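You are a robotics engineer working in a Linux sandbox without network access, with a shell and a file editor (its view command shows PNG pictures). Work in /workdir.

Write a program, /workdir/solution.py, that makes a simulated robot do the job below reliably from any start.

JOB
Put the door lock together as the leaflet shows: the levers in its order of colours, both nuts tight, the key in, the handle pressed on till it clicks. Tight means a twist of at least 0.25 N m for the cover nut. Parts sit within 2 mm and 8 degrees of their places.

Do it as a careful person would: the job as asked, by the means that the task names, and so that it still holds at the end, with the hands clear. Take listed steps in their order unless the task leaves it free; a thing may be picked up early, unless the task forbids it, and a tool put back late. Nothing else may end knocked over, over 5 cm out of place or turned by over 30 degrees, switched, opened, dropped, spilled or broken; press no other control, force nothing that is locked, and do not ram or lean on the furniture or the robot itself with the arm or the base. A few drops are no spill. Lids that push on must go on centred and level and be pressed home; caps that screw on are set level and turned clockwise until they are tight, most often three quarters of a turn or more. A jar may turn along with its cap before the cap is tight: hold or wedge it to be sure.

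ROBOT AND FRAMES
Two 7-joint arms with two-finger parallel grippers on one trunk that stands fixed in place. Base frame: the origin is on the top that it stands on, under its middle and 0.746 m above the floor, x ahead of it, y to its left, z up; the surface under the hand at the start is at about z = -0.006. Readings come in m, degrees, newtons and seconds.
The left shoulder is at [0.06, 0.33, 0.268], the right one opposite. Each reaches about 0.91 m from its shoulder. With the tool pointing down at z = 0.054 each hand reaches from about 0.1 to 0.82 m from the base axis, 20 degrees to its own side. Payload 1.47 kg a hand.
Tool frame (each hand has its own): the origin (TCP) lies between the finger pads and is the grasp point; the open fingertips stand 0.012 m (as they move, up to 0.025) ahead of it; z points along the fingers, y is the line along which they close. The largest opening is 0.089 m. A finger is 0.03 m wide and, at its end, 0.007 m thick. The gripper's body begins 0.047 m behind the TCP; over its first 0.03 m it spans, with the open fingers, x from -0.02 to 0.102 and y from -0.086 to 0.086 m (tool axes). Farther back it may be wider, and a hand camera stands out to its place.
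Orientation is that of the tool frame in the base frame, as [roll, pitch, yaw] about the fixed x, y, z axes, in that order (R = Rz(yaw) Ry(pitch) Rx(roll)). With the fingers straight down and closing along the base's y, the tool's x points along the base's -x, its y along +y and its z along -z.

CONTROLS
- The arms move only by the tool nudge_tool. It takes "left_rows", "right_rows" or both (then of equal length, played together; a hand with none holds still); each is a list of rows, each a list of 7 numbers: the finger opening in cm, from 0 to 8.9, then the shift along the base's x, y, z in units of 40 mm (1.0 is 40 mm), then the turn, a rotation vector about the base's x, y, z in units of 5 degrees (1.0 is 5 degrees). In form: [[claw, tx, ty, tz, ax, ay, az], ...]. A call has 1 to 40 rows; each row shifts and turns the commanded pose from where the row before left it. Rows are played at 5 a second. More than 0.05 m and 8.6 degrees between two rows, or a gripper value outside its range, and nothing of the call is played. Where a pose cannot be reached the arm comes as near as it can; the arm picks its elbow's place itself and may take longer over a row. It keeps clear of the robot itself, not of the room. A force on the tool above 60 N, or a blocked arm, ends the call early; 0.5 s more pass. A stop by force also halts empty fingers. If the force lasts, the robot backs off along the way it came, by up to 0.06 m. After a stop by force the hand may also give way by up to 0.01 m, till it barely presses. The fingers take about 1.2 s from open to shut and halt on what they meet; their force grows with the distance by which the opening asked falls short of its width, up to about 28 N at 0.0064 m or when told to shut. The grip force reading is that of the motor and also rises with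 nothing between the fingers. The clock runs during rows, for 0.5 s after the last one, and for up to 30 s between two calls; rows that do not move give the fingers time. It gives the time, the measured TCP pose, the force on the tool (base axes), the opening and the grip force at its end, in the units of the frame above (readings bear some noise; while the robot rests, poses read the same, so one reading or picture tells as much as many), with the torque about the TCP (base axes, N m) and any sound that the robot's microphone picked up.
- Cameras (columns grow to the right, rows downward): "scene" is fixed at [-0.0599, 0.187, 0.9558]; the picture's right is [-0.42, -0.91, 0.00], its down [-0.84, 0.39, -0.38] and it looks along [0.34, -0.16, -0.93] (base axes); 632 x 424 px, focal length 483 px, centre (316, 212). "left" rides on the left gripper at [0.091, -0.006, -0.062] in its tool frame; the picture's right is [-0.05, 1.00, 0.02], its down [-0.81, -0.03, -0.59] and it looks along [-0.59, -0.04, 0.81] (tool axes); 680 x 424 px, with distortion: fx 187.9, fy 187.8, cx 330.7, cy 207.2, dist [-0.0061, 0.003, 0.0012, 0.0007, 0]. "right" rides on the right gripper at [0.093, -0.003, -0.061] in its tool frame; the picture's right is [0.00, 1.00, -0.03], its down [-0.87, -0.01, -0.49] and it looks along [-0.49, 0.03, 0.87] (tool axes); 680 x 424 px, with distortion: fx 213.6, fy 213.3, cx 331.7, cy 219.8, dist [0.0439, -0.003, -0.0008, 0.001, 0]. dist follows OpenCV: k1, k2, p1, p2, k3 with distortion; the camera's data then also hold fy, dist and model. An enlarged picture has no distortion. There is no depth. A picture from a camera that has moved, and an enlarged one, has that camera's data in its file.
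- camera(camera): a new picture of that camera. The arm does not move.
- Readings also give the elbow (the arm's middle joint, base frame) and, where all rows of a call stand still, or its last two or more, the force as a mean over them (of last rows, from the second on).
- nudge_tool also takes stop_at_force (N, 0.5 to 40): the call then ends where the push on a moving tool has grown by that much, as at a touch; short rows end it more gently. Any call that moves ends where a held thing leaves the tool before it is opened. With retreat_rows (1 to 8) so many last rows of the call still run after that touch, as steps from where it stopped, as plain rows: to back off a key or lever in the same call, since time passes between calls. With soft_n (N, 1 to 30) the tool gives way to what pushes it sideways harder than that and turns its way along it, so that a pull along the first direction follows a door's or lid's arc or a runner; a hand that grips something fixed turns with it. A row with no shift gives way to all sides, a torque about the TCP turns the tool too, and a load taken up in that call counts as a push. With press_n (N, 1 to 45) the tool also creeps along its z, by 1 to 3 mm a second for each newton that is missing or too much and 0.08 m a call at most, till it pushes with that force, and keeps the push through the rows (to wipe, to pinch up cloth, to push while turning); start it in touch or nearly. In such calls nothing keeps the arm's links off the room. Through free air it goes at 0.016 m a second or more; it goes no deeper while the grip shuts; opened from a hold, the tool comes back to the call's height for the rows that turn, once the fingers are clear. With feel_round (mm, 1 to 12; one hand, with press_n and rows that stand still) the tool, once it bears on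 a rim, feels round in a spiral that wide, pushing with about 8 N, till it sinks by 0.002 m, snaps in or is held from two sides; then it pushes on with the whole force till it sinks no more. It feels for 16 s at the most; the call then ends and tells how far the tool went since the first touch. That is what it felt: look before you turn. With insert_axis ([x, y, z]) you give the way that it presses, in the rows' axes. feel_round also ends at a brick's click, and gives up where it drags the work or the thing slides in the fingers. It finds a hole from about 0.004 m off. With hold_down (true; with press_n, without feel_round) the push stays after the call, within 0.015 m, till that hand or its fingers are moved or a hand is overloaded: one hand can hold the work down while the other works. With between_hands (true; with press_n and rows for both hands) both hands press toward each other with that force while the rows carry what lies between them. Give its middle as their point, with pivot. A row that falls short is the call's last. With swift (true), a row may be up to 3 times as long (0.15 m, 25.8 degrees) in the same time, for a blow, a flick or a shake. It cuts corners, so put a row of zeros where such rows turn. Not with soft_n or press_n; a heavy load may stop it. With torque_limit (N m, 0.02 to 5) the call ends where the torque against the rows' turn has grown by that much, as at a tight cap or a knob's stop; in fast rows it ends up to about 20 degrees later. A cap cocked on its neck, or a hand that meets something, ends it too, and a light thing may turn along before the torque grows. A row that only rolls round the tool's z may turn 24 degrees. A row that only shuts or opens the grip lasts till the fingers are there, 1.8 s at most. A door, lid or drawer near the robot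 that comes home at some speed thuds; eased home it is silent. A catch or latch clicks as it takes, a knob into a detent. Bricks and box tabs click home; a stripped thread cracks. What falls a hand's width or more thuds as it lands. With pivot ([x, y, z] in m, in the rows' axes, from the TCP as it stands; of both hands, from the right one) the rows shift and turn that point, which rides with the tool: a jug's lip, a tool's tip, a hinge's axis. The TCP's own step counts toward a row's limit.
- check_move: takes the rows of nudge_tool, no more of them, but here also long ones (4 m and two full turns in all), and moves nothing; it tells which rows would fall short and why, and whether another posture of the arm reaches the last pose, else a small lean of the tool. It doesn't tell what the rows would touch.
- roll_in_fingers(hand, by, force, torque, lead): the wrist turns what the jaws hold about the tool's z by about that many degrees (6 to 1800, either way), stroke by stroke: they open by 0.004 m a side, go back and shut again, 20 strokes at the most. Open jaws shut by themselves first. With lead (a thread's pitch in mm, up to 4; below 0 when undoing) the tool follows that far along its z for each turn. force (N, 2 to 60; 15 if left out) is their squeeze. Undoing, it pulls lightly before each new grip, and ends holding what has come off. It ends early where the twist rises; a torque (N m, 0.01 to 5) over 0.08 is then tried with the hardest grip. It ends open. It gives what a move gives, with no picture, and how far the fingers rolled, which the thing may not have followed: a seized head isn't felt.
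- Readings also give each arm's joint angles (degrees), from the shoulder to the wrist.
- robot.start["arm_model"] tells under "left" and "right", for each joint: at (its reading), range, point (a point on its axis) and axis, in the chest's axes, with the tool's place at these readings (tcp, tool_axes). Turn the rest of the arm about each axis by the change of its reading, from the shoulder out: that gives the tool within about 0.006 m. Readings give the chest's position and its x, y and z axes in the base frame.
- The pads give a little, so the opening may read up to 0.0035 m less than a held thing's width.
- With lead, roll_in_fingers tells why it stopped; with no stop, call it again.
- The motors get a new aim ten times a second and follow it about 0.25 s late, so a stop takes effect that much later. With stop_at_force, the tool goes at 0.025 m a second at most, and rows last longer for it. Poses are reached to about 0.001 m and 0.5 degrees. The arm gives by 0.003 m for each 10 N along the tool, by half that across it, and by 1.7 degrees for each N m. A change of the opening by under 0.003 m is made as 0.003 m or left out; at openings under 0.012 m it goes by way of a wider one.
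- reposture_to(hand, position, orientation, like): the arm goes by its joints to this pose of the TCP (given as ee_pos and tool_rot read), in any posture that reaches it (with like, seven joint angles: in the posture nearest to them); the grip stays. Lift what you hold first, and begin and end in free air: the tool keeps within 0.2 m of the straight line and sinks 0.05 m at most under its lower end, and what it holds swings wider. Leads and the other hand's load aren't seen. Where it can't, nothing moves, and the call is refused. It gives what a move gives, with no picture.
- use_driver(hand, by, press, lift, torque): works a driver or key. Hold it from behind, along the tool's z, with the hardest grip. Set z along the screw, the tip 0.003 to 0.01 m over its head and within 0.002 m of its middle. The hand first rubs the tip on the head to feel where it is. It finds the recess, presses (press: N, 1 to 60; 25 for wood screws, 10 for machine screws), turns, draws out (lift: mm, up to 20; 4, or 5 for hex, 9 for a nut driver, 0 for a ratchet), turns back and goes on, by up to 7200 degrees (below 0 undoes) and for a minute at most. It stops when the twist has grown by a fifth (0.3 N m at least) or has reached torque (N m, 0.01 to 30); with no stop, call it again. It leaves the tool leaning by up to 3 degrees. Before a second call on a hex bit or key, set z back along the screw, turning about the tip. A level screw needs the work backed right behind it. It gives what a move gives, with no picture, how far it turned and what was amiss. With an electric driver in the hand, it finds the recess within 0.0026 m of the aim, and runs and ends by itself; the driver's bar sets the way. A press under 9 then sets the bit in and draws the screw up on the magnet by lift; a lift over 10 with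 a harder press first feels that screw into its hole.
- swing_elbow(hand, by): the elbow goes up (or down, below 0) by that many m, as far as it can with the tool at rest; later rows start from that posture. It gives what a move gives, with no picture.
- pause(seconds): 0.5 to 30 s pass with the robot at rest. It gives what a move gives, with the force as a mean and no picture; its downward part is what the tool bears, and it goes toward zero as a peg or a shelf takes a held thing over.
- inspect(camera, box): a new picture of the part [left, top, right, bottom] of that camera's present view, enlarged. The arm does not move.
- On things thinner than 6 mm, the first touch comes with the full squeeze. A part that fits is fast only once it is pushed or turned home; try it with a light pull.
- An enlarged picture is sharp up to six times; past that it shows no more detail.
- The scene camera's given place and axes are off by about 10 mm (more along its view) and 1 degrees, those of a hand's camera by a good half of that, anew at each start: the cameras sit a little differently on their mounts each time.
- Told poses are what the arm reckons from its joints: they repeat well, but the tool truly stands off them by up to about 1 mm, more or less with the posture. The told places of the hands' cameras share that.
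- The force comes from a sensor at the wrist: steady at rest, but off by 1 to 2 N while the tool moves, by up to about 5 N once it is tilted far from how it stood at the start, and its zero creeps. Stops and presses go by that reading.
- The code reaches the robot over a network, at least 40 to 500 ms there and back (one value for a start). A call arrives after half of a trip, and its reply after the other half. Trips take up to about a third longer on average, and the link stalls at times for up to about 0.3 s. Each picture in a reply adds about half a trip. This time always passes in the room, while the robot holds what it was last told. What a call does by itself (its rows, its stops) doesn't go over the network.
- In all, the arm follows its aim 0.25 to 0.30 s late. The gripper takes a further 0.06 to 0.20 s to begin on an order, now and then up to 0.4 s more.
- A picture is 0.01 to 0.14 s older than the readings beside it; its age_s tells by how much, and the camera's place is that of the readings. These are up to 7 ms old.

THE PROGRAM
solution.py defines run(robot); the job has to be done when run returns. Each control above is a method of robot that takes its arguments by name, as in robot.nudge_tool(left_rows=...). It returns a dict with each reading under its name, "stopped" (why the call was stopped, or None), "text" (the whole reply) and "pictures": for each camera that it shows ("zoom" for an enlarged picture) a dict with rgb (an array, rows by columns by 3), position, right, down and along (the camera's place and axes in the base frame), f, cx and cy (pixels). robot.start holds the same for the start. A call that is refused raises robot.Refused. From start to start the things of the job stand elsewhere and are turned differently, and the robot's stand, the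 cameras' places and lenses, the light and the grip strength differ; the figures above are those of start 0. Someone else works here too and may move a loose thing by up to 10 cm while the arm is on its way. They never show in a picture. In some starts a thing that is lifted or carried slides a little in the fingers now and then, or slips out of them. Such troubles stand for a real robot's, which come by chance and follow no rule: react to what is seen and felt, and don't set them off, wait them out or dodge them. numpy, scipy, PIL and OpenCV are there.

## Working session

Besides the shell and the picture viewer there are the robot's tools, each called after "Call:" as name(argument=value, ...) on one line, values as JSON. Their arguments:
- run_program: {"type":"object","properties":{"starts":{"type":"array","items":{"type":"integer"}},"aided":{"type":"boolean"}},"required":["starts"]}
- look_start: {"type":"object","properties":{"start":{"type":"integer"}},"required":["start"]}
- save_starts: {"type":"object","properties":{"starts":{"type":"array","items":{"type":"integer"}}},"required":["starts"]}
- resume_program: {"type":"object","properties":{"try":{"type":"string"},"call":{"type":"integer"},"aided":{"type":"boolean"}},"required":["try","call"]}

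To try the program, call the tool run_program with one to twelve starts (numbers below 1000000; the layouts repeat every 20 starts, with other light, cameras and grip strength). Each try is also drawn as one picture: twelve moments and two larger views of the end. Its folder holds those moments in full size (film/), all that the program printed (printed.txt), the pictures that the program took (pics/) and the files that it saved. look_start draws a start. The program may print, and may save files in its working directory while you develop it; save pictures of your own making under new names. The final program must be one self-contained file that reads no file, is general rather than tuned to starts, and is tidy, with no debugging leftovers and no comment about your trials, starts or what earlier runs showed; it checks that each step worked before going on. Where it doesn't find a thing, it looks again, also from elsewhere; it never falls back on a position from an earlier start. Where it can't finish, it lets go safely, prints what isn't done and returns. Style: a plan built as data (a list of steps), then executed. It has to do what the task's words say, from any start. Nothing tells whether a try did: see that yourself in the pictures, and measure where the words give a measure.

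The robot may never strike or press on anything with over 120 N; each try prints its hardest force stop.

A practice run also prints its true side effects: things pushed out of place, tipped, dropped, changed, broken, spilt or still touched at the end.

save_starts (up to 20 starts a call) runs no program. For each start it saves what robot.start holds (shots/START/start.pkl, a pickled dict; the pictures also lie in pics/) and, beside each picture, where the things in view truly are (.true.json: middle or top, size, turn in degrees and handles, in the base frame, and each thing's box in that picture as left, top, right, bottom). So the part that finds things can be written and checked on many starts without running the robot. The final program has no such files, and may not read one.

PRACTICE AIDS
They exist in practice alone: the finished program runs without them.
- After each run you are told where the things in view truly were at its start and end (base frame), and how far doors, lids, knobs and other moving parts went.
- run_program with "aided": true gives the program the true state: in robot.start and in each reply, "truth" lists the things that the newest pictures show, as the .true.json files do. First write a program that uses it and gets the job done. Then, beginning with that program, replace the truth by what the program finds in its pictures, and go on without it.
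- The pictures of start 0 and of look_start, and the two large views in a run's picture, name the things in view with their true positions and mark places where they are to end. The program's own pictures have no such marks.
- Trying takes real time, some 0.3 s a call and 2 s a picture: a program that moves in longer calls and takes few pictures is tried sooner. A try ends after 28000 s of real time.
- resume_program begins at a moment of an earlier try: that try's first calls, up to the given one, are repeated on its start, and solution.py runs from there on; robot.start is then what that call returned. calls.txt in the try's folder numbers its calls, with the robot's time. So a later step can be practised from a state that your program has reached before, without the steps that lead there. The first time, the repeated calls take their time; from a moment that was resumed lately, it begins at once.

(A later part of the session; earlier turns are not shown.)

```bash
cd /workdir && cat src/55* src/60* src/65*
```

```text
# ---------------------------------------------------------------- driving an arm

WIDE_OPEN = 89.0
BARE_HAND = np.array([(x, y, 25.0) for x in (-16, 16) for y in (-45, 45)] + [(102, 0, -47)])


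class Setback(Exception):
    """Something went wrong that a fresh attempt may mend."""


def camera_pose(picture):
    T = pose(*1000 * np.asarray(picture["position"]))
    T[:3, :3] = Rotation.from_matrix(np.c_[picture["right"], picture["down"], picture["along"]]).as_matrix()
    return T


class Arm:
    """One arm with its gripper and its camera."""

    def __init__(self, robot, hand, readings, room):
        self.robot, self.hand, self.readings, self.room = robot, hand, readings, room
        self.other = self.part = self.hold = self.held = None
        self.aim = self.tool = self.told_pose()
        self.opening, self.calibrated, self.pressing, self.clicked = WIDE_OPEN, False, False, False
        self.lens = robot.camera(camera=hand)["pictures"][hand]
        self.told_mount = self.mount = inv(self.tool) @ camera_pose(self.lens)

    def reading(self, name):
        return np.array(self.readings[f"{self.hand}_{name}"], float)

    def told_pose(self):
        T = pose(*1000 * self.reading("ee_pos"))
        T[:3, :3] = Rotation.from_euler("xyz", self.reading("tool_rot"), degrees=True).as_matrix()
        return T

    @property
    def joints(self):
        return self.reading("joint angles") * JOINT_SIGN[self.hand]

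    @property
    def gap(self):
        return 1000 * float(self.reading("finger_gap"))

    @property
    def holding(self):
        return self.part is not None and self.gap > max(self.hold.width - 4, 1.5)

    @property
    def load(self):
        """Points of the hand and of what it holds, in the tool's frame."""
        return BARE_HAND if self.part is None else np.vstack([BARE_HAND, apply(self.held, self.part.shape.sample(40))])

    def call(self, control, **arguments):
        try:
            reply = getattr(self.robot, control)(**arguments)
        except self.robot.Refused as refusal:
            raise Setback(f"the robot refused {control}: {refusal}") from refusal
        self.readings.update(reply)
        self.tool = self.told_pose()
        self.clicked |= any(sound in str(reply.get("heard")) for sound in ("snap", "click"))
        return reply

    def move(self, *targets, step=25.0, turn=8.0, **options):
        """Goes straight through the tool poses, by at most `step` and `turn` a row."""
        rows = []
        for a, b in itertools.pairwise((self.aim, *targets)):
            shift, swing = b[:3, 3] - a[:3, 3], turn_of(b @ inv(a))
            n = int(max(norm(shift) / step, norm(swing) / turn)) + 1
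            rows += [[self.opening / 10, *(shift / 40 / n).tolist(), *(swing / 5 / n).tolist()]] * n
        for first in range(0, len(rows), 40):
            reply = self.call("nudge_tool", **{f"{self.hand}_rows": rows[first:first + 40]}, **options)
            if reply["stopped"]:
                break
        miss = np.inf if reply["stopped"] or "press_n" in options else norm((self.tool - targets[-1])[:3, 3])
        self.aim = targets[-1] if miss < 3 else self.tool
        if miss > 20 and not options:
            raise Setback(f"the {self.hand} hand did not get there: {reply['stopped'] or 'out of reach'}")
        return reply

    def lower(self, depth, force=4.0, step=1.0):
        """Goes straight down until it touches something; tells whether it did."""
        return bool(self.move(pose(z=-depth) @ self.aim, step=step, stop_at_force=force)["stopped"])

    def press(self, force, rows=1, **options):
        """Pushes straight down."""
        self.pressing = True
        self.move(*[self.aim] * rows, press_n=force, insert_axis=[0, 0, -1], **options)

    def lift_off(self):
        """Ends a push; the arm has sprung under it, so the tool only follows after a while."""
        start = self.tool[2, 3]
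        for _ in range(8):
            if self.pressing:
                self.move(pose(z=15) @ self.aim, step=5)
                self.pressing = self.tool[2, 3] < start + 10

    def rise(self):
        """Lifts the hand and its load straight up, clear of the things on the table."""
        self.lift_off()
        lack = self.room.table + HOVER - apply(self.aim, self.load)[:, 2].min()
        if lack > 1:
            self.move(pose(z=lack / 3) @ self.aim, step=8)
            self.move(pose(z=2 * lack / 3) @ self.aim)

    def grip(self, opening):
        if opening != self.opening:
            self.opening = float(opening)
            self.call("nudge_tool", **{f"{self.hand}_rows": [[self.opening / 10] + [0.0] * 6]})

    def follow(self, stations):
        for q in stations:
            T = link_poses(self.hand, q)[-1]
            reply = self.call("reposture_to", hand=self.hand, position=(T[:3, 3] / 1000).tolist(),
                              orientation=Rotation.from_matrix(T[:3, :3]).as_euler("xyz", degrees=True).tolist(),
                              like=(q * JOINT_SIGN[self.hand]).tolist())
            self.aim = self.tool if reply["stopped"] else T
            if reply["stopped"]:
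                raise Setback(f"the {self.hand} arm was stopped: {reply['stopped']}")

    def go(self, goal):
        """Goes to a posture through free air."""
        other = arm_spheres(self.other.hand, self.other.joints)[:2]
        stations = route(self.room, self.hand, self.joints, goal, self.load, other)
        if not stations:
            raise Setback(f"the {self.hand} arm finds no free way")
        self.follow(stations)

    def travel(self, goal):
        """Goes to a posture once the other arm is out of the way."""
        other = self.other
        if norm(other.joints - HOME[other.hand]) > 20:
            other.go(HOME[other.hand])
        self.go(goal)

    def look(self, points, margin=1.1):
        """An enlarged picture that holds as many of the points as the camera sees."""
        lens = self.lens
        ahead = apply(inv(self.tool @ self.mount), points)
        ahead = np.clip(ahead / np.maximum(ahead[:, 2:], 1), -2, 2)
        matrix = np.array([[lens["f"], 0, lens["cx"]], [0, lens.get("fy", lens["f"]), lens["cy"]], [0, 0, 1]])
        uv = cv2.projectPoints(ahead, np.zeros(3), np.zeros(3), matrix, np.array(lens.get("dist", [0] * 5), float))[0]
        size = np.array(lens["rgb"].shape[1::-1])
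        low, high = np.clip([uv.min((0, 1)), uv.max((0, 1))], 0, size)
        half = size * np.clip(margin * ((high - low) / size).max(), 1 / 6, 0.9) / 2
        middle = np.clip((low + high) / 2, half, size - half)
        frame = np.rint(np.r_[middle - half, middle + half]).astype(int).tolist()
        picture = self.call("inspect", camera=self.hand, box=frame)["pictures"]["zoom"]
        self.tool = tool = camera_pose(picture) @ inv(self.told_mount)
        return View(picture["rgb"], tool @ self.mount, picture["f"], np.array([picture["cx"], picture["cy"]]) - 0.5,
                    draw_fingers(self.gap).weighted(0).moved(tool), tool)

    def calibrate(self):
        """Finds how the camera truly sits on the hand from pictures of the fingers."""
        if self.calibrated:
            return
        self.grip(WIDE_OPEN)
        fingers = draw_fingers(self.gap)
        points = fingers.edges[:, :3]
        views = [replace(self.look(apply(self.tool, points[side * points[:, 1] > 0]), 1.4), screens=Shape())
                 for side in (-1, 1)]
        tool, slack = views[-1].tool, (4, 4, 4, 0.6, 0.6, 0.6)
        starts = (tool @ pose(*shift) for shift in itertools.product((-9, -3, 3, 9), repeat=3))
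        best = max((fit(fingers, start, views, slack, 8) for start in starts), key=lambda f: f.score)
        best = fit(fingers, best.pose, views, slack, 1)
        if best.score < 0.55:
            raise Setback(f"the {self.hand} camera cannot make out the fingers")
        self.mount, self.calibrated = inv(best.pose) @ tool @ self.mount, True
# ---------------------------------------------------------------- the parts, their grips and their seats

LEVER_HUES = {"red": 355, "yellow": 45, "green": 120, "blue": 222}
LEVER_LABEL = np.array([(x, y, LEVER_THICKNESS) for x in range(11, 22, 2) for y in range(-4, 7, 2)])


@dataclass
class Grip:
    """The point between the fingertips and the tool's heading, in a part's frame, and the width that is held."""
    frame: np.ndarray
    width: float

    @property
    def tool(self):
        return self.frame @ DOWN @ pose(z=-fingertip(self.width))


def grips(point, width, *headings):
    return [Grip(pose(*point, heading), width) for heading in headings]


def resized(T, size):
    return pose(*T[:3, 3] * (size - 1)) @ T


@dataclass(eq=False)
class Part:
    """A thing on the table.

    seat: its place in the case's frame; entry: the height in that frame at which it may first touch on its way in;
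    period: the turn after which it looks the same, 0 if it is round; rest: its height over the table at the start;
    berth: middle and radius of the area on the stand where it waits; flat: the fingertips feel for what it lies on;
    drop: how far over its seat the fingers run out of room; mate: the part that it goes onto.
    """
    name: str
    shape: Shape
    seat: np.ndarray = field(default_factory=pose)
    entry: float = RIM
    grips: list = ()
    period: float = 360
    rest: float = 0.0
    berth: tuple = None
    flat: bool = False
    drop: float = 0.0
    mate: str = None
    coiled: bool = False
    wobble: float = 0.4
    colour: str = None
    place: np.ndarray = None
    fitted: np.ndarray = None
    lost: bool = True

    def scaled(self, size):
        return replace(self, shape=self.shape.scaled(size), seat=resized(self.seat, size), entry=self.entry * size,
                       grips=[Grip(resized(grip.frame, size), grip.width * size) for grip in self.grips],
                       rest=self.rest * size)

    @property
    def middle(self):
        points = self.shape.edges[:, :3]
        return (points.min(0) + points.max(0)) / 2

    def alike(self, T):
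        """The poses in which it looks as it does in T."""
        return [T @ pose(yaw=yaw) for yaw in range(0, 360, self.period or 15)]

    def nearest_seat(self, T):
        """Of the poses in which it is seated, the one that is turned most like T."""
        return min(self.alike(self.seat), key=lambda seat: abs(yaw_of(inv(seat) @ T)))


def list_parts(size):
    parts = [
        Part("case", draw_case()),
        Part("stand", draw_stand()),
        Part("cover", draw_cover(), pose(z=RIM), 39.5,
             grips((4, -5.8, 3.8), 15.13, 0, 180) + grips((7.7, -3, 3.8), 32.63, 90, -90), rest=15.5),
        Part("latch bolt", draw_latch(), pose(56.4, 31.0, FLOOR), RIM, grips((14.8, -1.5, 10.5), 29.63, 90, -90)),
        Part("dead bolt", draw_dead_bolt(), pose(52.2, -11.65, FLOOR), RIM, grips((16.75, 0, 6), 33.5, 90, -90)),
        *(Part(f"{colour} lever", draw_lever(), pose(*PIVOT, 6.2), RIM, grips((41, 0, 0.2), 24.9, 0, 180),
               rest=15, flat=True, colour=colour) for colour in LEVER_HUES),
        Part("rose", draw_rose(), pose(*HUB, LID), 59.4, grips((0, 0, 1.2), 40.6, 0), 0, flat=True, mate="spindle"),
        Part("follower", draw_follower(), pose(*HUB, FLOOR), RIM,
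             grips((0, 0, 16), 18.3, 0, 180) + grips((0, 0, 20), 18.3, 90, -90)),
        *(Part(f"{which} nut", draw_nut(), pose(*stud, LID + THREAD), 39.5, grips((0, 0, 12), 22.9, 0), 0)
          for which, stud in zip(("first", "second"), STUDS)),
        Part("spacer", draw_spacer(), pose(*PIVOT, 17.2), RIM, grips((0, 0, 0.6), 15.56, 0), 0, flat=True),
        Part("handle", draw_handle(), pose(*HUB, 35.4), 59.4, grips((-12, 0, 31), 17.8, 0, 180),
             rest=STAND_TOP, berth=(15, 30, 40), mate="spindle", wobble=1.5),
        Part("spring", draw_spring(), pose(41.7, 26.1, 14.1), 28, grips((0, 0, -2.6), 27.4, 90), 180,
             rest=26.3, berth=(50, -16, 38), drop=10, coiled=True),
        Part("key", draw_key(), pose(*KEYWAY, FLOOR), LID, grips((0, 0, 52), 4.6, 90, -90),
             rest=2.9, berth=(-14.75, -18.35, 5), mate="cover", wobble=2),
        Part("spindle", draw_spindle(), pose(*HUB, FLOOR), LID, grips((0, 0, 43), 7.68, 0), 90,
             rest=2.9, berth=(-67.7, -18.3, 5), mate="follower", wobble=2),
    ]
    return {part.name: part.scaled(size) for part in parts}


def colour_of(pixels):
    """The lever colour that the pixels show, if any."""
    if len(pixels):
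        hue, saturation, _ = cv2.cvtColor(np.float32([[np.median(pixels, axis=0)]]), cv2.COLOR_RGB2HSV)[0, 0]
        if saturation > 0.08:
            return min(LEVER_HUES, key=lambda colour: abs(wrap(hue - LEVER_HUES[colour])))
    return None
# ---------------------------------------------------------------- finding things on the bench

SURVEY_X, SURVEY_HEIGHT = 330.0, 400.0
FOUND = 0.36


def overhead(x, y, z, yaws=range(0, 360, 30)):
    """Camera poses that look straight down; at yaw 0 the hand is on the camera's left."""
    return [pose(x, y, z, yaw + 180) @ DOWN for yaw in yaws]


def around(point, reach):
    return np.array([(*corner, 0) for corner in rectangle(-reach, reach, -reach, reach)]) + point


class Bench:
    """The two arms, and what is known of the things on the table."""

    def __init__(self, robot):
        self.room, self.size, self.parts = Room(), 1.0, list_parts(1.0)
        readings = dict(robot.start)
        left, right = self.arms = [Arm(robot, hand, readings, self.room) for hand in HANDS]
        left.other, right.other = right, left
        centres, radii, _ = arm_spheres(right.hand, right.joints)
        self.room.right = min(self.room.right, (centres[:, 1] - radii).min())
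        self.views, self.mistakes = [], []

    @property
    def case(self):
        return self.parts["case"]

    def visit(self, cameras):
        """Brings the hand that gets there most easily to one of the camera poses."""
        options = [(*self.room.best_posture(arm.hand, camera @ inv(arm.mount)), arm)
                   for camera in cameras for arm in self.arms if arm.part is None]
        options = [(cost + norm(q - arm.joints) / 300, q, arm) for cost, q, arm in options if cost < np.inf]
        for _, q, arm in sorted(options, key=lambda option: option[0])[:4]:
            with contextlib.suppress(Setback):
                arm.travel(q)
                arm.grip(WIDE_OPEN)
                arm.calibrate()
                return arm
        raise Setback("no camera gets to where it should look")

    def sweep(self, x, y, yaws):
        """Pictures of a strip across the table, if a camera gets over it."""
        with contextlib.suppress(Setback):
            arm = self.visit(overhead(x, y, SURVEY_HEIGHT, yaws))
            for across, along in itertools.product(((-340, 20), (-20, 340)), ((-300, -50), (-70, 180))):
                tile = [(*corner, SURVEY_HEIGHT) for corner in rectangle(*across, *along)]
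                self.views.append(arm.look(apply(arm.tool @ arm.mount, tile), 1.0))

    def gauge(self):
        """Finds the case; seen from several heights, it tells the parts' size and the table's height."""
        shape = draw_case()
        chart = Chart(self.views, (10, -800), (640, 540), 2.5)
        rough = chart.candidates(shape, self.room.table, height_slack=6, stretch=0.03)[0]
        x, y, self.room.table = rough.pose[:3, 3]
        self.room.right = min(self.room.right, y - 100)
        lows = [pose(x, y, self.room.table + 85, yaw) @ pose(-15) @ DOWN for yaw in range(0, 360, 30)]
        cost, q, arm, low = min(((*self.room.best_posture(arm.hand, pose(z=120) @ low, low), arm, low)
                                 for arm in self.arms for low in lows), key=lambda option: option[0])
        if rough.score < 0.45 or cost == np.inf:
            raise Setback("the case is not to be found")
        arm.travel(q)
        arm.calibrate()
        eyes, fits = [], [rough]
        for height in (120, 80, 40, 0):
            arm.move(pose(z=height) @ low)
            view = arm.look(apply(rough.pose, shape.sample(200)))
            fits.append(fit(shape.scaled(rough.size), fits[-1].pose, [view], (4, 4, 4, 0.5, 0.5, 2), 6))
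            eyes.append(view.camera[:3, 3])
            if fits[-1].score < 0.45:
                raise Setback("the case is not where it was seen")
        arm.rise()
        rays = np.array([found.pose[:3, 3] for found in fits[1:]]) - eyes
        spread = rays - rays.mean(0)
        stretch = -np.sum(spread * eyes) / np.sum(spread ** 2)
        x, y, self.room.table = eyes[-1] + stretch * rays[-1]
        self.size = stretch * rough.size
        self.parts = list_parts(self.size)
        self.note(self.case, pose(x, y, self.room.table, yaw_of(fits[-1].pose)))

    def note(self, part, place):
        part.place, part.lost = place, False

    def free_of_others(self, part, points):
        """Which points lie neither on another thing nor where this part was sought in vain."""
        free = self.room.distance(points) > -60
        for other in self.parts.values():
            if other is not part and not other.lost and other.fitted is None and not (part.berth and other.name == "stand"):
                edges = other.shape.edges[:, :2]
                free &= box_distance(apply(inv(other.place), points)[..., :2], edges.min(0), edges.max(0)) > 2
        for name, spot in self.mistakes:
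            free &= (norm(points[..., :2] - spot[:2]) > 6) | (name != part.name)
        return free

    def find(self, part, chart):
        """Searches a chart for a part, and notes where it is."""
        yaws, allowed = (0, part.period), lambda points: self.free_of_others(part, points)
        if part.berth:
            stand = self.parts["stand"].place
            middle = apply(stand, (*np.multiply(part.berth[:2], self.size), part.rest))
            yaws, allowed = yaw_of(stand) + np.array([-45, 45]), lambda points: norm(points - middle) < part.berth[2]
        for found in chart.candidates(part.shape, self.room.table + part.rest, yaws, 8, allowed):
            label = apply(found.pose, LEVER_LABEL)
            view = max(chart.views, key=lambda view: view.merit(label).sum())
            if found.score > FOUND and part.colour in (None, colour_of(view.colours(label))):
                self.note(part, found.pose)
                return found

    def close_chart(self, point, reach, cell):
        """A chart of the table round a point, from fresh pictures."""
        arm = self.visit(overhead(*point[:2], self.room.table + 300))
        views = [arm.look(around(corner, 0.6 * reach), 1.0) for corner in around(point, reach / 2)]
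        return Chart(views, point - reach, point + reach, cell)

    def find_parts(self):
        y = self.case.place[1, 3]
        chart = Chart(self.views, (10, y - 520), (640, y + 520))
        for part in self.parts.values():
            if part.lost and not part.berth:
                self.find(part, chart)
        if not self.parts["stand"].lost:
            chart = self.close_chart(apply(self.parts["stand"].place, (0, 10, 40)), 110, 0.7)
            for part in self.parts.values():
                if part.lost and part.berth:
                    self.find(part, chart)

    def seek(self, part):
        if not self.find(part, self.close_chart(apply(part.place, part.middle), 200, 1.0)):
            raise Setback(f"the {part.name} is not to be found")
        self.fence()

    def read_leaflet(self, shift=0.0):
        """Finds the leaflet, and reads the order of the levers' colours from its panels."""
        y = self.case.place[1, 3] + shift
        arm = self.visit([pose(320, y, 380, -90) @ rotation(0, 48) @ DOWN @ pose(yaw=roll)
                          for roll in (0, 30, 150, 180, 210, 330)])
        views = [arm.look(apply(arm.tool @ arm.mount, around((x, 0, 400), 200)), 1.0) for x in (-160, 160)]
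        chart = Chart(self.views + views, (400, y - 400), (760, y + 400), 2.5)
        fits = []
        for size in np.arange(0.8, 1.2, 0.02):
            sheet = draw_leaflet().scaled(size)
            for guess in chart.search(Shape(sheet.edges[sheet.edges[:, 2] < 175 * size]), self.room.table, (-120, -60), 2):
                found = fit(sheet, guess, views, (4, 4, 1, 0.3, 0.3, 2), 8, 0.01)
                fits.append(replace(found, size=size * found.size))
        best = max(fits, key=lambda found: found.score * min(found.seen, 500))
        if best.score < 0.62:
            raise Setback("the leaflet is not to be found")
        sheet = best.pose @ LEAFLET_SLOPE
        self.room.blocks["leaflet"] = sheet, best.size * np.array([-222, 0, -300]), best.size * np.array([222, 322, 0])
        self.room.back = apply(sheet, (0, 322 * best.size, 0))[0] + 20
        order = []
        for label in LEAFLET_LABELS:
            patch = apply(sheet, best.size * np.vstack([around((*label, 0), reach) for reach in (0.5, 1, 1.5, 2, 2.5)]))
            order.append(colour_of(np.vstack([view.colours(patch) for view in views + [arm.look(patch)]])))
        if set(order) != set(LEVER_HUES):
            raise Setback("the leaflet's colours cannot be read")
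        return order

    def fence(self):
        """Keeps the arms away from whatever stands to the left of this job's things."""
        left = max(apply(part.place, part.middle)[1] for part in self.parts.values() if not part.lost)
        sheet, low, high = UNSEEN_LEAFLET
        self.room.blocks["other leaflet"] = sheet, low, (-left - 70, *high[1:])
        self.room.blocks["other job"] = pose(), (130, left + 70, -50), (700, 1200, self.room.table + CLUTTER)

    def survey(self):
        for y, yaw in ((250, 180), (20, 0), (-190, 0)):
            self.sweep(SURVEY_X, y, [yaw])
        self.gauge()
        if self.case.place[1, 3] < -100:
            self.sweep(SURVEY_X, self.room.right + 60, [0])
        order = self.read_leaflet()
        self.find_parts()
        self.fence()
        self.room.right = min(self.room.right, *(apply(part.place, part.shape.edges[:, :3])[:, 1].min() - 130
                                                 for part in self.parts.values() if not part.lost))
        return order
```

```bash
cd /workdir && cat src/70* src/75* src/80*
```

```text
# ---------------------------------------------------------------- handling the parts

def assembly(bench, but=None):
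    """The case with what is in it so far, in the case's frame."""
    return sum((part.shape.moved(part.fitted).weighted(0.5) for part in bench.parts.values()
                if part.fitted is not None and part is not but), bench.case.shape)


def obstacles(bench, but):
    """Points on all things other than one."""
    shapes = [part.shape.moved(part.place) for part in bench.parts.values()
              if part not in (but, bench.case) and not part.lost and part.fitted is None]
    return sum(shapes, assembly(bench).moved(bench.case.place)).surface()


def leeway(tool, gap, points):
    """How near the hand comes to the points."""
    points = apply(inv(tool), points)
    points[:, 1] = np.abs(points[:, 1])
    near = points[box_distance(points, (-20, 0, -100), (102, gap / 2 + 42, 25)) < 20]
    return min(box_distance(near, *corners).min(initial=20) for corners in hand_boxes(gap))


def approach(bench, arm, part, place, grip):
    """The cheapest way for an arm to hold a part at a place: cost, the part's pose, and the posture over it."""
    points, options = obstacles(bench, part), []
    for T in part.alike(place):
        low = T @ grip.tool
        strain, q = bench.room.best_posture(arm.hand, pose(z=bench.room.table + HOVER + 5 - T[2, 3]) @ low, low)
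        options.append((strain + 3 * np.exp(-leeway(low, grip.width + 5, points) / 2), T, q))
    return min(options, key=lambda option: option[0])


def choose(bench, part):
    """The arm and the grip that suit both where the part lies and where it goes."""
    options = []
    for arm, grip in itertools.product(bench.arms, part.grips):
        cost, place, q = approach(bench, arm, part, part.place, grip)
        cost += approach(bench, arm, part, bench.case.place @ part.seat, grip)[0]
        options.append((cost, arm, grip, place, q))
    cost, *choice = min(options, key=lambda option: option[0])
    if cost == np.inf:
        raise Setback(f"no hand can bring the {part.name} to its seat")
    return choice


def match(name, shape, guess, view, slack, reach):
    found = fit(shape, guess, [view], slack, reach)
    if found.score < 0.55:
        rough = fit(shape, guess, [view], 3 * np.array(slack), 3 * reach)
        found = max(found, fit(shape, rough.pose, [view], slack, reach), key=lambda f: f.score)
    if found.score < FOUND:
        raise Setback(f"the {name} is not where it should be")
    return found.pose


def measure(arm, name, shape, guess, slack, reach):
    return match(name, shape, guess, arm.look(apply(guess, shape.sample(200)), 1.2), slack, reach)


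def measure_loose(bench, arm, part, reach):
    """Looks where a part lies on the table; if it is not there, it counts as lost."""
    part.lost = True
    slack = reach / 2, reach / 2, 0.7, part.wobble, part.wobble, reach / 2 if part.period else 0.01
    bench.note(part, measure(arm, part.name, part.shape, part.place, slack, reach))


def measure_held(arm):
    """Looks how the part sits in the fingers. A spring's coils may show anywhere along it, so they don't tell that."""
    part, frame = arm.part, arm.hold.frame
    if not arm.holding:
        raise Setback(f"the {part.name} is not in the fingers")
    view = arm.look(apply(arm.tool @ arm.held, part.shape.sample(200)), 1.2)
    guess, slack = view.tool @ arm.held @ frame, (1.5, 3 if part.coiled else 0.3, 0.5, 0.5, 1.5, 0.7)
    offset = inv(guess) @ match(part.name, part.shape.moved(inv(frame)), guess, view, slack, 3)
    offset[1, 3] *= not part.coiled
    arm.held = arm.held @ frame @ offset @ inv(frame)


def screens(bench, arm, but=None):
    """What may hide things in the case from an arm's camera, in the case's frame."""
    shape = assembly(bench, but)
    if arm.part:
        shape += arm.part.shape.moved(inv(bench.case.place) @ arm.tool @ arm.held)
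    return shape.weighted(0)


def measure_case(bench, arm):
    case, shape = bench.case, Shape(assembly(bench).edges, screens(bench, arm).solids)
    case.lost = True
    bench.note(case, measure(arm, case.name, shape, case.place, (2, 2, 1, 0.1, 0.1, 2), 4))


def measure_fitted(bench, arm, part, guess, slack=(1.5, 1.5, 0.3)):
    """Looks how a part sits in the case."""
    frame = pose(*part.middle)
    shape = (part.shape + screens(bench, arm, part).moved(inv(guess))).moved(inv(frame))
    slack = *slack, part.wobble, part.wobble, 3 if part.period else 0.01
    found = measure(arm, part.name, shape, bench.case.place @ guess @ frame, slack, 4)
    part.fitted = inv(bench.case.place) @ found @ inv(frame)


def pick(bench, part):
    if part.lost:
        bench.seek(part)
    arm, grip, part.place, q = choose(bench, part)
    arm.travel(q)
    arm.calibrate()
    arm.grip(grip.width + np.clip(leeway(part.place @ grip.tool, grip.width, obstacles(bench, part)), 5, 12))
    top = part.shape.edges[:, 2].max() - grip.frame[2, 3]
    for height, reach in ((15, 5), (3, 2)):
        measure_loose(bench, arm, part, reach)
        arm.move(pose(z=top + height) @ part.place @ grip.tool)
    if part.flat:
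        arm.lower(top + 6, 3, 0.6)
    elif arm.lower(top + 3, 5, 3):
        raise Setback(f"the fingers met something beside the {part.name}")
    arm.grip(grip.width - 3 if part.coiled else 0)
    arm.part, arm.hold, arm.held = part, grip, pose(z=(arm.tool - part.place @ grip.tool)[2, 3]) @ inv(grip.tool)
    measure_held(arm)
    arm.rise()
    measure_held(arm)
    print("held", (grip.tool @ arm.held)[:3, 3], turn_of(grip.tool @ arm.held))
    return arm


def entrance(bench, arm, part, seat):
    """The pose in which a part starts on its way in, by the case and by the part that it goes onto."""
    measure_case(bench, arm)
    T = pose(z=part.entry - seat[2, 3]) @ seat
    if part.mate:
        mate = bench.parts[part.mate]
        measure_fitted(bench, arm, mate, mate.fitted)
        T = mate.fitted @ inv(mate.nearest_seat(mate.fitted)) @ T
    return bench.case.place @ pose(*T[:2, 3], part.entry, yaw_of(T))


def offer(bench, arm, part):
    """Brings the held part just over its entry; gives its seat in the case's frame."""
    _, place, q = approach(bench, arm, part, bench.case.place @ part.seat, arm.hold)
    seat = inv(bench.case.place) @ place
    arm.travel(q)
    for height in (15, 3):
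        measure_held(arm)
        arm.move(pose(z=height) @ entrance(bench, arm, part, seat) @ inv(arm.held))
    return seat


def lead_in(bench, arm, part, seat):
    def height():
        T = inv(bench.case.place @ seat) @ arm.tool @ arm.held
        print("depth", T[:3, 3], turn_of(T))
        return T[2, 3] - part.drop

    arm.clicked = arm.other.clicked = False
    if arm.lower(height() + 2) and height() > 3.5:
        measure_held(arm)
        arm.press(5, feel_round=3)
        measure_held(arm)
        if height() > 2.5:
            raise Setback(f"the {part.name} does not go in")


def let_go(bench, arm, part, seat):
    arm.grip(arm.hold.width + 5)
    arm.part = None
    arm.rise()
    part.fitted = seat
    measure_case(bench, arm)
    measure_fitted(bench, arm, part, seat)
    print("FITTED", part.name, (inv(seat) @ part.fitted)[:3, 3], turn_of(inv(seat) @ part.fitted))


def set_in(bench, part):
    if bench.case.lost:
        bench.seek(bench.case)
    arm = next((arm for arm in bench.arms if arm.part is part), None) or pick(bench, part)
    seat = offer(bench, arm, part)
    lead_in(bench, arm, part, seat)
    let_go(bench, arm, part, seat)


def press_home(bench, handle):
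    """Presses the handle down with shut fingertips, over the spindle, till it clicks. The nearer arm is the stiffer."""
    place, options = bench.case.place @ handle.fitted, []
    for arm, push in itertools.product(bench.arms, grips((0, 0, HANDLE_TOP * bench.size), 0, 0, 180)):
        cost, _, q = approach(bench, arm, handle, place, push)
        options.append((cost + (norm(place[:3, 3] - SHOULDER[arm.hand]) / 250) ** 2, q, arm, push))
    _, q, arm, push = min(options, key=lambda option: option[0])
    arm.travel(q)
    arm.calibrate()
    arm.grip(40)
    measure_case(bench, arm)
    measure_fitted(bench, arm, handle, handle.fitted, (0.5, 0.5, 2))
    arm.grip(0)
    arm.move(bench.case.place @ pose(*handle.fitted[:2, 3], handle.seat[2, 3] + 12, yaw_of(handle.fitted)) @ push.tool)
    if not arm.lower(20):
        raise Setback("the handle is not under the fingers")
    for force in (15, 30, 45):
        arm.press(force, 15)
        if arm.clicked or arm.other.clicked:
            break
    arm.rise()
    if not (arm.clicked or arm.other.clicked):
        raise Setback("the handle does not click")
# ---------------------------------------------------------------- tightening a nut with both hands

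TIGHT = 0.25
STROKE = 90


@dataclass
class Stance:
    """An arm at work: its tool's pose, the posture from which it comes in, and the room that it takes."""
    arm: Arm
    tool: np.ndarray
    outside: np.ndarray
    strain: float
    spheres: tuple


def stances(bench, arm, tools, roll=0):
    """The stances for those of the tool poses that the arm can get to and roll in, easiest first."""
    found = []
    for tool in tools:
        strain, outside = bench.room.best_posture(arm.hand, pose(z=50) @ tool @ pose(z=-25), tool)
        if strain < np.inf:
            sweep = nearest_posture(arm.hand, tool, outside) + np.outer(np.arange(0, roll + 1, 30) - roll / 2, np.eye(7)[6])
            centres, radii, links = arm_spheres(arm.hand, sweep)
            spheres = centres[:, links < 8].reshape(-1, 3), np.tile(radii[links < 8], len(sweep))
            found.append(Stance(arm, tool, outside, strain + bench.room.strain(arm.hand, sweep).mean(), spheres))
    return sorted(found, key=lambda stance: stance.strain)


def pressing_tools(bench, nut):
    """Poses in which shut fingers, leaning away from the nut, hover over a corner of the cover."""
    points = obstacles(bench, None)
    points = points[points[:, 2] > bench.room.table + LID + 3]
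    body = list(itertools.product((-20, 102), (-45, 45), (-47, -100)))
    for corner in np.array(rectangle(-58, 58, -36, 36)):
        away = corner - nut.seat[:2, 3]
        for swing, lean, roll in itertools.product((-60, -30, 0, 30, 60), (20, 35, 50), range(0, 360, 30)):
            tool = (bench.case.place @ pose(*corner, LID + 16, np.degrees(np.arctan2(away[1], away[0])) + swing)
                    @ rotation(1, lean) @ DOWN @ pose(z=-fingertip(0), yaw=roll))
            if norm(away) > 60 and apply(tool, body)[:, 2].min() > bench.room.table + 42:
                if leeway(pose(z=-12) @ tool, 0, points) > 10:
                    yield tool


def choose_stances(bench, nut):
    """The stances of the arm that turns the nut and of the one that keeps the lock from turning."""
    home = bench.case.place @ pose(z=-THREAD) @ nut.seat
    turning, pressing = [T @ nut.grips[0].tool for T in nut.alike(home)], list(pressing_tools(bench, nut))
    options = []
    for arm in bench.arms:
        for turner, holder in itertools.product(stances(bench, arm, turning, STROKE), stances(bench, arm.other, pressing)):
            gap = sphere_gap(*turner.spheres, *holder.spheres)
            if gap > 12:
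                options.append((turner.strain + holder.strain + 30 * np.exp(-gap / 20), turner, holder))
    for _, turner, holder in sorted(options, key=lambda option: option[0])[:30]:
        hand = holder.arm.hand
        if route(bench.room, hand, HOME[hand], holder.outside, BARE_HAND, turner.spheres):
            return turner, holder
    raise Setback(f"there is no room for both hands at the {nut.name}")


def hold_down(stance):
    """Presses on the cover with shut fingers; the push lasts until that hand moves again."""
    arm = stance.arm
    arm.grip(0)
    arm.go(stance.outside)
    arm.move(pose(z=15) @ stance.tool, stance.tool, step=12)
    if not arm.lower(22, 4, 1.5):
        raise Setback("the cover is not under the fingers")
    arm.press(25, 8, hold_down=True)


def stroke(arm, nut, torque, turn=15.0):
    """Turns the nut by one stroke at most, and goes back open; tells whether the twist rose to the torque."""
    start = arm.aim
    arm.grip(0)
    if arm.gap < nut.grips[0].width - 4:
        raise Setback(f"the {nut.name} is not between the fingers")
    reply = arm.move(start @ pose(yaw=STROKE), turn=turn, torque_limit=torque)
    arm.grip(nut.grips[0].width + 10)
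    arm.move(start, turn=8 if reply["stopped"] else 15)
    return "torque" in (reply["stopped"] or "")


def nut_height(bench, arm, nut, guess):
    """Looks how far the nut still stands over the cover."""
    measure_case(bench, arm)
    measure_fitted(bench, arm, nut, pose(*nut.seat[:2, 3], LID * bench.size + guess), (0.2, 0.2, 2))
    return nut.fitted[2, 3] - LID * bench.size


def tighten(bench, nut):
    """One hand holds the lock down while the other runs the nut home and turns on until its pads slip."""
    if bench.case.lost:
        bench.seek(bench.case)
    turner, holder = choose_stances(bench, nut)
    arm, grip, planned = turner.arm, nut.grips[0], bench.case.place
    arm.travel(turner.outside)
    arm.calibrate()
    arm.grip(grip.width + 10)
    height = nut.fitted[2, 3] - LID * bench.size
    for over in (26, 0):
        height = nut_height(bench, arm, nut, height)
        arm.move(pose(z=over) @ bench.case.place @ inv(planned) @ turner.tool, step=12)
    hold_down(holder)
    arm.move(arm.aim @ pose(yaw=-STROKE / 2), turn=15)
    for _ in range(10):
        snug = any(stroke(arm, nut, TIGHT) for _ in range(360 // STROKE))
        height = nut_height(bench, arm, nut, max(height - PITCH, 0))
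        if snug and height < 1.2:
            break
    for _ in range(4):
        stroke(arm, nut, 2 * TIGHT, 8)
    tight = stroke(arm, nut, TIGHT, 3)
    for stance in (holder, turner):
        stance.arm.lift_off()
        stance.arm.move(link_poses(stance.arm.hand, stance.outside)[-1])
    measure_case(bench, arm)
    if not tight or height >= 1.2:
        raise Setback(f"the {nut.name} does not come tight")
# ---------------------------------------------------------------- the plan

ATTEMPTS = 5


def make_plan(levers):
    """The leaflet's steps, each an action and the part that it is done to."""
    inside = ["latch bolt", "follower", "spring", "dead bolt", *levers, "spacer", "cover"]
    return [
        *((set_in, name) for name in inside),
        (set_in, "first nut"),
        (tighten, "first nut"),
        (set_in, "second nut"),
        (tighten, "second nut"),
        (set_in, "key"),
        (set_in, "spindle"),
        (set_in, "rose"),
        (set_in, "handle"),
        (press_home, "handle"),
    ]


def back_off(bench):
    """Brings the hands clear after a setback; a part that has left the fingers counts as lost below them."""
    for arm in bench.arms:
        if arm.part and not arm.holding:
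            arm.part.place, arm.part.lost, arm.part = arm.tool @ arm.held, True, None
        with contextlib.suppress(Setback):
            arm.rise()


def persist(action, bench, *arguments):
    """Does an action, trying afresh after each setback."""
    for _ in range(ATTEMPTS - 1):
        try:
            return action(bench, *arguments)
        except Setback as setback:
            print(f"Trying again: {setback}.")
            back_off(bench)
    return action(bench, *arguments)


def execute(bench, plan):
    while plan:
        action, name = plan[0]
        persist(action, bench, bench.parts[name])
        plan.pop(0)


def run(robot):
    bench, plan = Bench(robot), make_plan(["levers"])
    try:
        levers = [f"{colour} lever" for colour in persist(Bench.survey, bench)]
        for layer, name in enumerate(levers):
            bench.parts[name].seat[2, 3] += layer * LEVER_THICKNESS * bench.size
        plan = make_plan(levers)
        execute(bench, plan)
    except Setback as setback:
        back_off(bench)
        print(f"Stopped: {setback}. Not done:", ", ".join(f"{action.__name__} {name}" for action, name in plan))
```

```bash
cd /workdir && cat dev/hooks.py dev/full.py dev/ld.py dev/sum.sh dev/lg.sh dev/tp.py dev/tr.py
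```

```text
"""dev only: logs calls, stores views and checkpoints"""
import pickle,time,os,glob,sys,traceback,numpy as np,cv2
import lock as K
np.set_printoptions(precision=2,suppress=True,linewidth=200)
import builtins
LOG=open('log.txt','a',buffering=1)
def print(*a): builtins.print(*a,file=LOG)
def both(*a): print('PRINT',*a); STATE['echo'] and builtins.print(*a)
K.print=both
VIEWS=[];FITS=[];STATE={'tag':'','verbose':True,'echo':False};CK={}
def pack(v,**k):
    return dict(jpg=cv2.imencode('.jpg',v.rgb[...,::-1],[cv2.IMWRITE_JPEG_QUALITY,96,cv2.IMWRITE_JPEG_SAMPLING_FACTOR,cv2.IMWRITE_JPEG_SAMPLING_FACTOR_444])[1],camera=v.camera,focal=v.focal,centre=v.centre,tool=v.tool,**k)
_look=K.Arm.look
def look(self,*a,**k):
    v=_look(self,*a,**k); v.n=len(VIEWS)
    VIEWS.append(pack(v,hand=self.hand,gap=self.gap,tag=STATE['tag'],call=N[0],q={h:np.array(self.readings[h+'_joint angles'])*K.JOINT_SIGN[h] for h in K.HANDS},truth=self.readings.get('truth')))
    return v
K.Arm.look=look
_call=K.Arm.call
N=[2]
def call(self,control,**a):
    N[0]+=1
    try: r=_call(self,control,**a)
    except K.Setback as e: print('   #%d REFUSED'%N[0],e); raise
    if control in('inspect','camera'): return r
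    ex=[l for l in r['text'].split('\n') if l.strip() and not l.startswith(('left_','right_','chest','time_s')) and 'allow' not in l]
    o={k:v for k,v in a.items() if not k.endswith('rows') and k not in('hand','position','orientation','like')}
    if STATE['verbose'] or r['stopped']:
        print('   #%d t%.0f %s %s'%(N[0],self.readings['time_s'],self.hand[0],control[:5]),self.tool[:3,3].round(1),'g%.1f'%self.gap,'F',self.reading('ft_force'),*( [self.joints.round(),'cl%.0f'%self.room.clearance(self.hand,self.joints)] if control=='reposture_to' else []),o or '',' '.join(ex).replace(': the force on the tool changed by as much as was asked; the commanded pose now lies on the row\'s line, as far along as the tool got',' TOUCH')[:500])
    return r
K.Arm.call=call
_move=K.Arm.move
MISS=[]
def move(self,*t,**k):
    r=_move(self,*t,**k)
    if not r['stopped']: MISS.append((N[0],*(self.tool-t[-1])[:3,3],*K.turn_of(self.tool@K.inv(t[-1]))))
    return r
K.Arm.move=move
_follow=K.Arm.follow
def follow(self,st):
    _follow(self,st); MISS.append((-N[0],*(self.tool-self.aim)[:3,3],*K.turn_of(self.tool@K.inv(self.aim))))
K.Arm.follow=follow
_fit=K.fit
def fit(shape,guess,views,*a,**k):
    f=_fit(shape,guess,views,*a,**k); fr=sys._getframe(1); who=fr.f_code.co_name
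    if who not in('candidates','calibrate','read_leaflet','<genexpr>','<listcomp>','find_leaflet'):
        D=K.inv(guess)@f.pose; name=fr.f_locals.get('name',who)
        print('      fit%d v%s %s: %.2f seen %.0f'%(len(FITS),getattr(views[-1],'n','?'),name,f.score,f.seen),D[:3,3],K.turn_of(D),'' if abs(f.size-1)<1e-4 else 'size %.4f'%f.size)
        FITS.append(dict(name=name,shape=K.Shape(shape.edges.astype(np.float32),shape.solids),guess=guess,views=[getattr(v,'n',None) for v in views],fit=f,args=(a,k)))
    return f
K.fit=fit
_cand=K.Chart.candidates
def cand(self,*a,**k):
    R=_cand(self,*a,**k); p=sys._getframe(1).f_locals.get('part')
    print('   cand',p.name if p else '',' '.join('%.2f(%d,%d,%d)'%(f.score,*f.pose[:2,3],K.yaw_of(f.pose)) for f in R[:5]))
    return R
K.Chart.candidates=cand
K.Arm.__getstate__=lambda s:{k:({a:b for a,b in v.items() if a!='pictures'} if k=='readings' else dict(v,rgb=np.zeros((424,680,0))) if k=='lens' else v) for k,v in s.__dict__.items() if k!='robot'}
K.Bench.__getstate__=lambda s:dict(s.__dict__,views=[])
def checkpoint(tag,bench,**k):
    STATE['tag']=tag; CK[tag]=pickle.dumps(dict(bench=bench,N=N[0],**k)); print('== %s call %d cpu %.0f'%(tag,N[0],time.process_time()))
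def restore(robot,run,tag):
    D=pickle.loads(pickle.load(open(glob.glob('/workdir/runs/%s*/ck.pkl'%run)[0],'rb'))[tag]); b=D['bench']
    r=dict(robot.pause(seconds=.5)); N[0]=D['N']+1
    for a in b.arms: a.robot,a.readings=robot,r; a.tool=a.told_pose()
    new=K.list_parts(b.size)
    for n,p in new.items():
        for f in KEEP:
            if hasattr(b.parts[n],f): setattr(p,f,getattr(b.parts[n],f))
    for a in b.arms:
        if a.part: a.part=new[a.part.name]
    b.parts=new
    return D
KEEP=('place','fitted','lost')
def save(**k):
    pickle.dump(CK,open('ck.pkl','wb')); pickle.dump(dict(views=VIEWS,fits=FITS,miss=MISS,**k),open('views.pkl','wb'))
_persist=K.persist
PLAN=[]
_execute=K.execute
def execute(bench,plan):
    PLAN[:]=[plan]; return _execute(bench,plan)
K.execute=execute
def persist(action,bench,*a):
    if a: checkpoint(action.__name__+' '+a[0].name,bench,plan=[(f.__name__,n) for f,n in PLAN[0]],seats={n:p.seat for n,p in bench.parts.items() if 'lever' in n})
    return _persist(action,bench,*a)
K.persist=persist
def resume(robot,run,tag,skip=0,count=99):
    D=restore(robot,run,tag);b=D['bench']
    for n,s in D.get('seats',{}).items(): b.parts[n].seat=s
    try: K.execute(b,[(getattr(K,f),n) for f,n in D['plan']][skip:skip+count]); checkpoint('end',b)
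    except K.Setback as e: print('GAVE UP',e)
import sys; sys.path.insert(0,'/workdir/dev')
import hooks
import lock as K
hooks.STATE['echo']=False
def run(robot):
    try: K.run(robot)
    finally: hooks.save(truth=robot.start.get('truth'))
from lock import *
import pickle,glob,time
from mont import mont
np.set_printoptions(precision=2,suppress=True,linewidth=170)
def unpack(d):
    v=View(np.ascontiguousarray(cv2.imdecode(d['jpg'],1)[...,::-1]),d['camera'],d['focal'],d['centre'],draw_fingers(d['gap']).weighted(0).moved(d['tool']),d['tool']);v.d=d;return v
def load(n,s=None):
    f=glob.glob('/workdir/runs/%03d_start%s/views.pkl'%(n,s or '*'))[0]; return pickle.load(open(f,'rb'))
def draw(shape,T,v,k=1,gam=1,im=None):
    if im is None: im=cv2.resize((255*(v.rgb/255.)**gam).astype(np.uint8),None,fx=k,fy=k,interpolation=cv2.INTER_CUBIC)
    P=Probes(*probe(shape,T,v,1))
    if len(P.points):
        b=P.nearest(np.zeros(len(P.points)),1.6*(.1+.5*P.pixel))[1]
        for u,x in zip(v.project(apply(T,P.points)),b): cv2.circle(im,tuple(np.rint(((u+.5)*k-.5)*8).astype(int)),6,(0,255,0) if x>.5 else (255,0,0),-1,cv2.LINE_AA,3)
    return im
from tr import truth
def survey(s):
    f=sorted(glob.glob('/workdir/runs/00[679]_start%d/views.pkl'%s))[-1];D=pickle.load(open(f,'rb'))
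    V=[unpack(d) for d in D['views']];T=truth(s%20)
    for d in D['views']:
        for t in d['truth'] or []:
            if not any(o['name']==t['name'] for o in T): T.append(t)
    TT={}
    for d in D['views'][::-1]+[D]:
        for t in d['truth'] or []:
            n=t['name']
            if n in TT and n=='cover nut' and norm(np.subtract(TT[n]['centre'],t['centre']))>.01: n+=' 2'
            TT.setdefault(n,t)
    return V,TT
def rectv(v,F,xr,yr,k=3,gam=.7):
    xs=np.arange(xr[0],xr[1],1/k);ys=np.arange(yr[1],yr[0],-1/k)
    P=np.stack([*np.meshgrid(xs,ys),np.zeros((len(ys),len(xs)))],-1)
    return np.uint8(255*(cv2.remap(v.rgb,v.project(apply(F,P)).astype(np.float32),None,cv2.INTER_CUBIC)/255)**gam)
def tpose(t,z=None): return pose(t['centre'][0]*1000,t['centre'][1]*1000,t['foot_top_z'][0]*1000 if z is None else z,t['yaw'])
def show(D,ids,out='a.png',cols=3,scale=1,gam=.7,plain=False):
    ims=[]
    for i in ids:
        F=D['fits'][i];v=unpack(D['views'][F['views'][-1]])
        im=draw(Shape() if plain else Shape(F['shape'].edges.astype(float),F['shape'].solids).scaled(F['fit'].size),F['fit'].pose,v,1,gam)
        cv2.putText(im,'%d %s %.2f'%(i,F['name'],F['fit'].score),(4,20),0,.7,(0,255,255),2);ims.append(im)
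    mont(ims,out,cols,scale)
def showv(D,ids,out='a.png',cols=3,scale=1,gam=.7):
    ims=[]
    for i in ids:
        im=np.uint8(255*(unpack(D['views'][i]).rgb/255)**gam);cv2.putText(im,'v%d'%i,(4,20),0,.7,(0,255,255),2);ims.append(im)
    mont(ims,out,cols,scale)
def ck(run,tag): return pickle.loads(pickle.load(open(glob.glob('/workdir/runs/%s*/ck.pkl'%run)[0],'rb'))[tag])
#!/bin/bash
# sum.sh RUN: setbacks, sounds, slips per start
for d in /workdir/runs/$1*; do echo "--- $(basename $d)"; awk '/^== /{tag=$0; sub(/ cpu.*/,"",tag)} /Trying|Stopped|heard|left the tool|feel_round|REFUSED|GAVE/{if(tag!=last){print tag; last=tag}; l=$0; if(l==prev){n++} else {print substr(l,1,'${2:-170}')}; prev=l}' $d/log.txt; done
#!/bin/bash
# short log: without plain moves
cut -c1-${2:-400} /workdir/runs/$1*/log.txt | grep -v -E "(nudge|repos).*\] +$|repos.*cl[0-9]+ +$"
"""offline planner test"""
from ld import *
import lock as K,sys
LEAF={20:(498,100,-88,.912),21:(521,-104,-107,.897),22:(482,-434,-92,1.026),23:(517,1,-93,.917),25:(549,27,-82,1.016),26:(510,-1,-96,1),27:(504,-325,-89,.967),28:(508,-329,-94,.977),29:(526,-93,-96,.887),30:(493,-49,-98,1),31:(579,-344,-89,1),34:(500,-153,-89,.906),35:(503,58,-86,.99),36:(457,-200,-86,.99),24:(509,10,-95,1)}
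def truths(s):
    try: return pickle.load(open('tt%d.pkl'%s,'rb'))
    except Exception:
        T=survey(s)[1]
        for t in truth(s%20): T.setdefault(t['name'],t)
        pickle.dump(T,open('tt%d.pkl'%s,'wb'));return T
NAMES={'case':('lock case',0,0),'cover':('lock cover',0,0),'latch bolt':('latch bolt',-44,0),'dead bolt':('dead bolt',-19.5,0),'rose':('handle rose',0,0),'follower':('brass follower',0,8),'first nut':('cover nut',0,0),'second nut':('cover nut 2',0,0),'spacer':('nylon spacer',0,0),'handle':('door handle',-49,0),'spring':('coil spring',0,0),'key':('door key',0,0),'spindle':('square spindle',0,0),**{c+' lever':(c+' lock lever',22.8,0) for c in LEVER_HUES}}
ORDER=['latch bolt','follower','spring','dead bolt']+[c+' lever' for c in LEVER_HUES]+['spacer','cover','first nut','second nut','key','spindle','rose','handle']
def make(s):
    T=truths(s);b=ck('010','latch bolt')['bench'];z=T['lock case']['foot_top_z'][0]*1000
    b.size=T['lock case']['size'][0]/.145;b.parts=list_parts(b.size);b.room=Room(table=z)
    for a in b.arms: a.room=b.room
    k,p=(np.array(T[n]['centre'])*1000 for n in('door key','square spindle'))
    st=pose(*k[:2],z,np.degrees(np.arctan2(*(k-p)[1::-1])))@pose(14.75,18.35);b.note(b.parts['stand'],st)
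    for n,(m,x,y) in NAMES.items():
        P=b.parts[n]
        if m in T: b.note(P,tpose(T[m],z+P.rest)@pose(-x,-y))
        elif n=='handle': b.note(P,st@pose(60,30,P.rest))
    x,y,yaw,sz=LEAF.get(s,(520,b.case.place[1,3],-92,1));sh=pose(x,y,z,yaw)@LEAFLET_SLOPE
    b.room.blocks['leaflet']=sh,sz*np.array([-222,0,-300]),sz*np.array([222,322,0]);b.room.back=apply(sh,(0,322*sz,0))[0]+20
    b.fence();b.room.right=min(b.room.right,*(apply(p.place,p.shape.edges[:,:3])[:,1].min()-130 for p in b.parts.values() if not p.lost));return b
MOVES=[]
def follow(self,stations):
    for q in stations: self.readings[self.hand+'_joint angles']=q*JOINT_SIGN[self.hand];MOVES.append(q)
if __name__=='__main__':
  Arm.follow=follow
  for s in map(int,sys.argv[1:]):
    b=make(s);o=[];t0=time.time();MOVES.clear()
    for n in ORDER:
        P=b.parts[n];nn=n[:3]+n[-1]
        if P.lost: continue
        try:
            arm,grip,place,q=choose(b,P);c1=approach(b,arm,P,place,grip)[0];c2,_,q2=approach(b,arm,P,b.case.place@P.seat,grip)
            if c1>9 or c2>12: o.append('%s:%s%.0f+%.0f(l%.0f)'%(nn,arm.hand[0]+'F'*int(q[5]<0)+'f'*int(q2[5]<0),c1,c2,leeway(place@grip.tool,grip.width+5,obstacles(b,P))))
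            g=q;arm.travel(q);arm.part,arm.held=P,inv(grip.tool);g=q2;arm.travel(q2)
        except Setback as e: o.append('%s:NOHAND'%nn if 'no hand' in str(e) else '\n   %s:NOWAY %s solo=%s %s->%s other %s\n'%(nn,arm.hand[0],bool(route(b.room,arm.hand,arm.joints,g,arm.load)),arm.joints.astype(int),g.astype(int),arm.other.joints.astype(int)))
        for a in b.arms: a.part=None
        P.fitted=P.seat
    print(s,'%.0fs %d moves'%(time.time()-t0,len(MOVES)),*o,flush=True)
import json,pickle
def truth(i):
    out=[]
    for c in ('scene','left','right'):
        for t in json.load(open(f'/workdir/shots/{i}/pics/000_{c}.true.json'))['things']:
            if not any(o['name']==t['name'] and o['centre']==t['centre'] for o in out): out.append(t)
    return out
```

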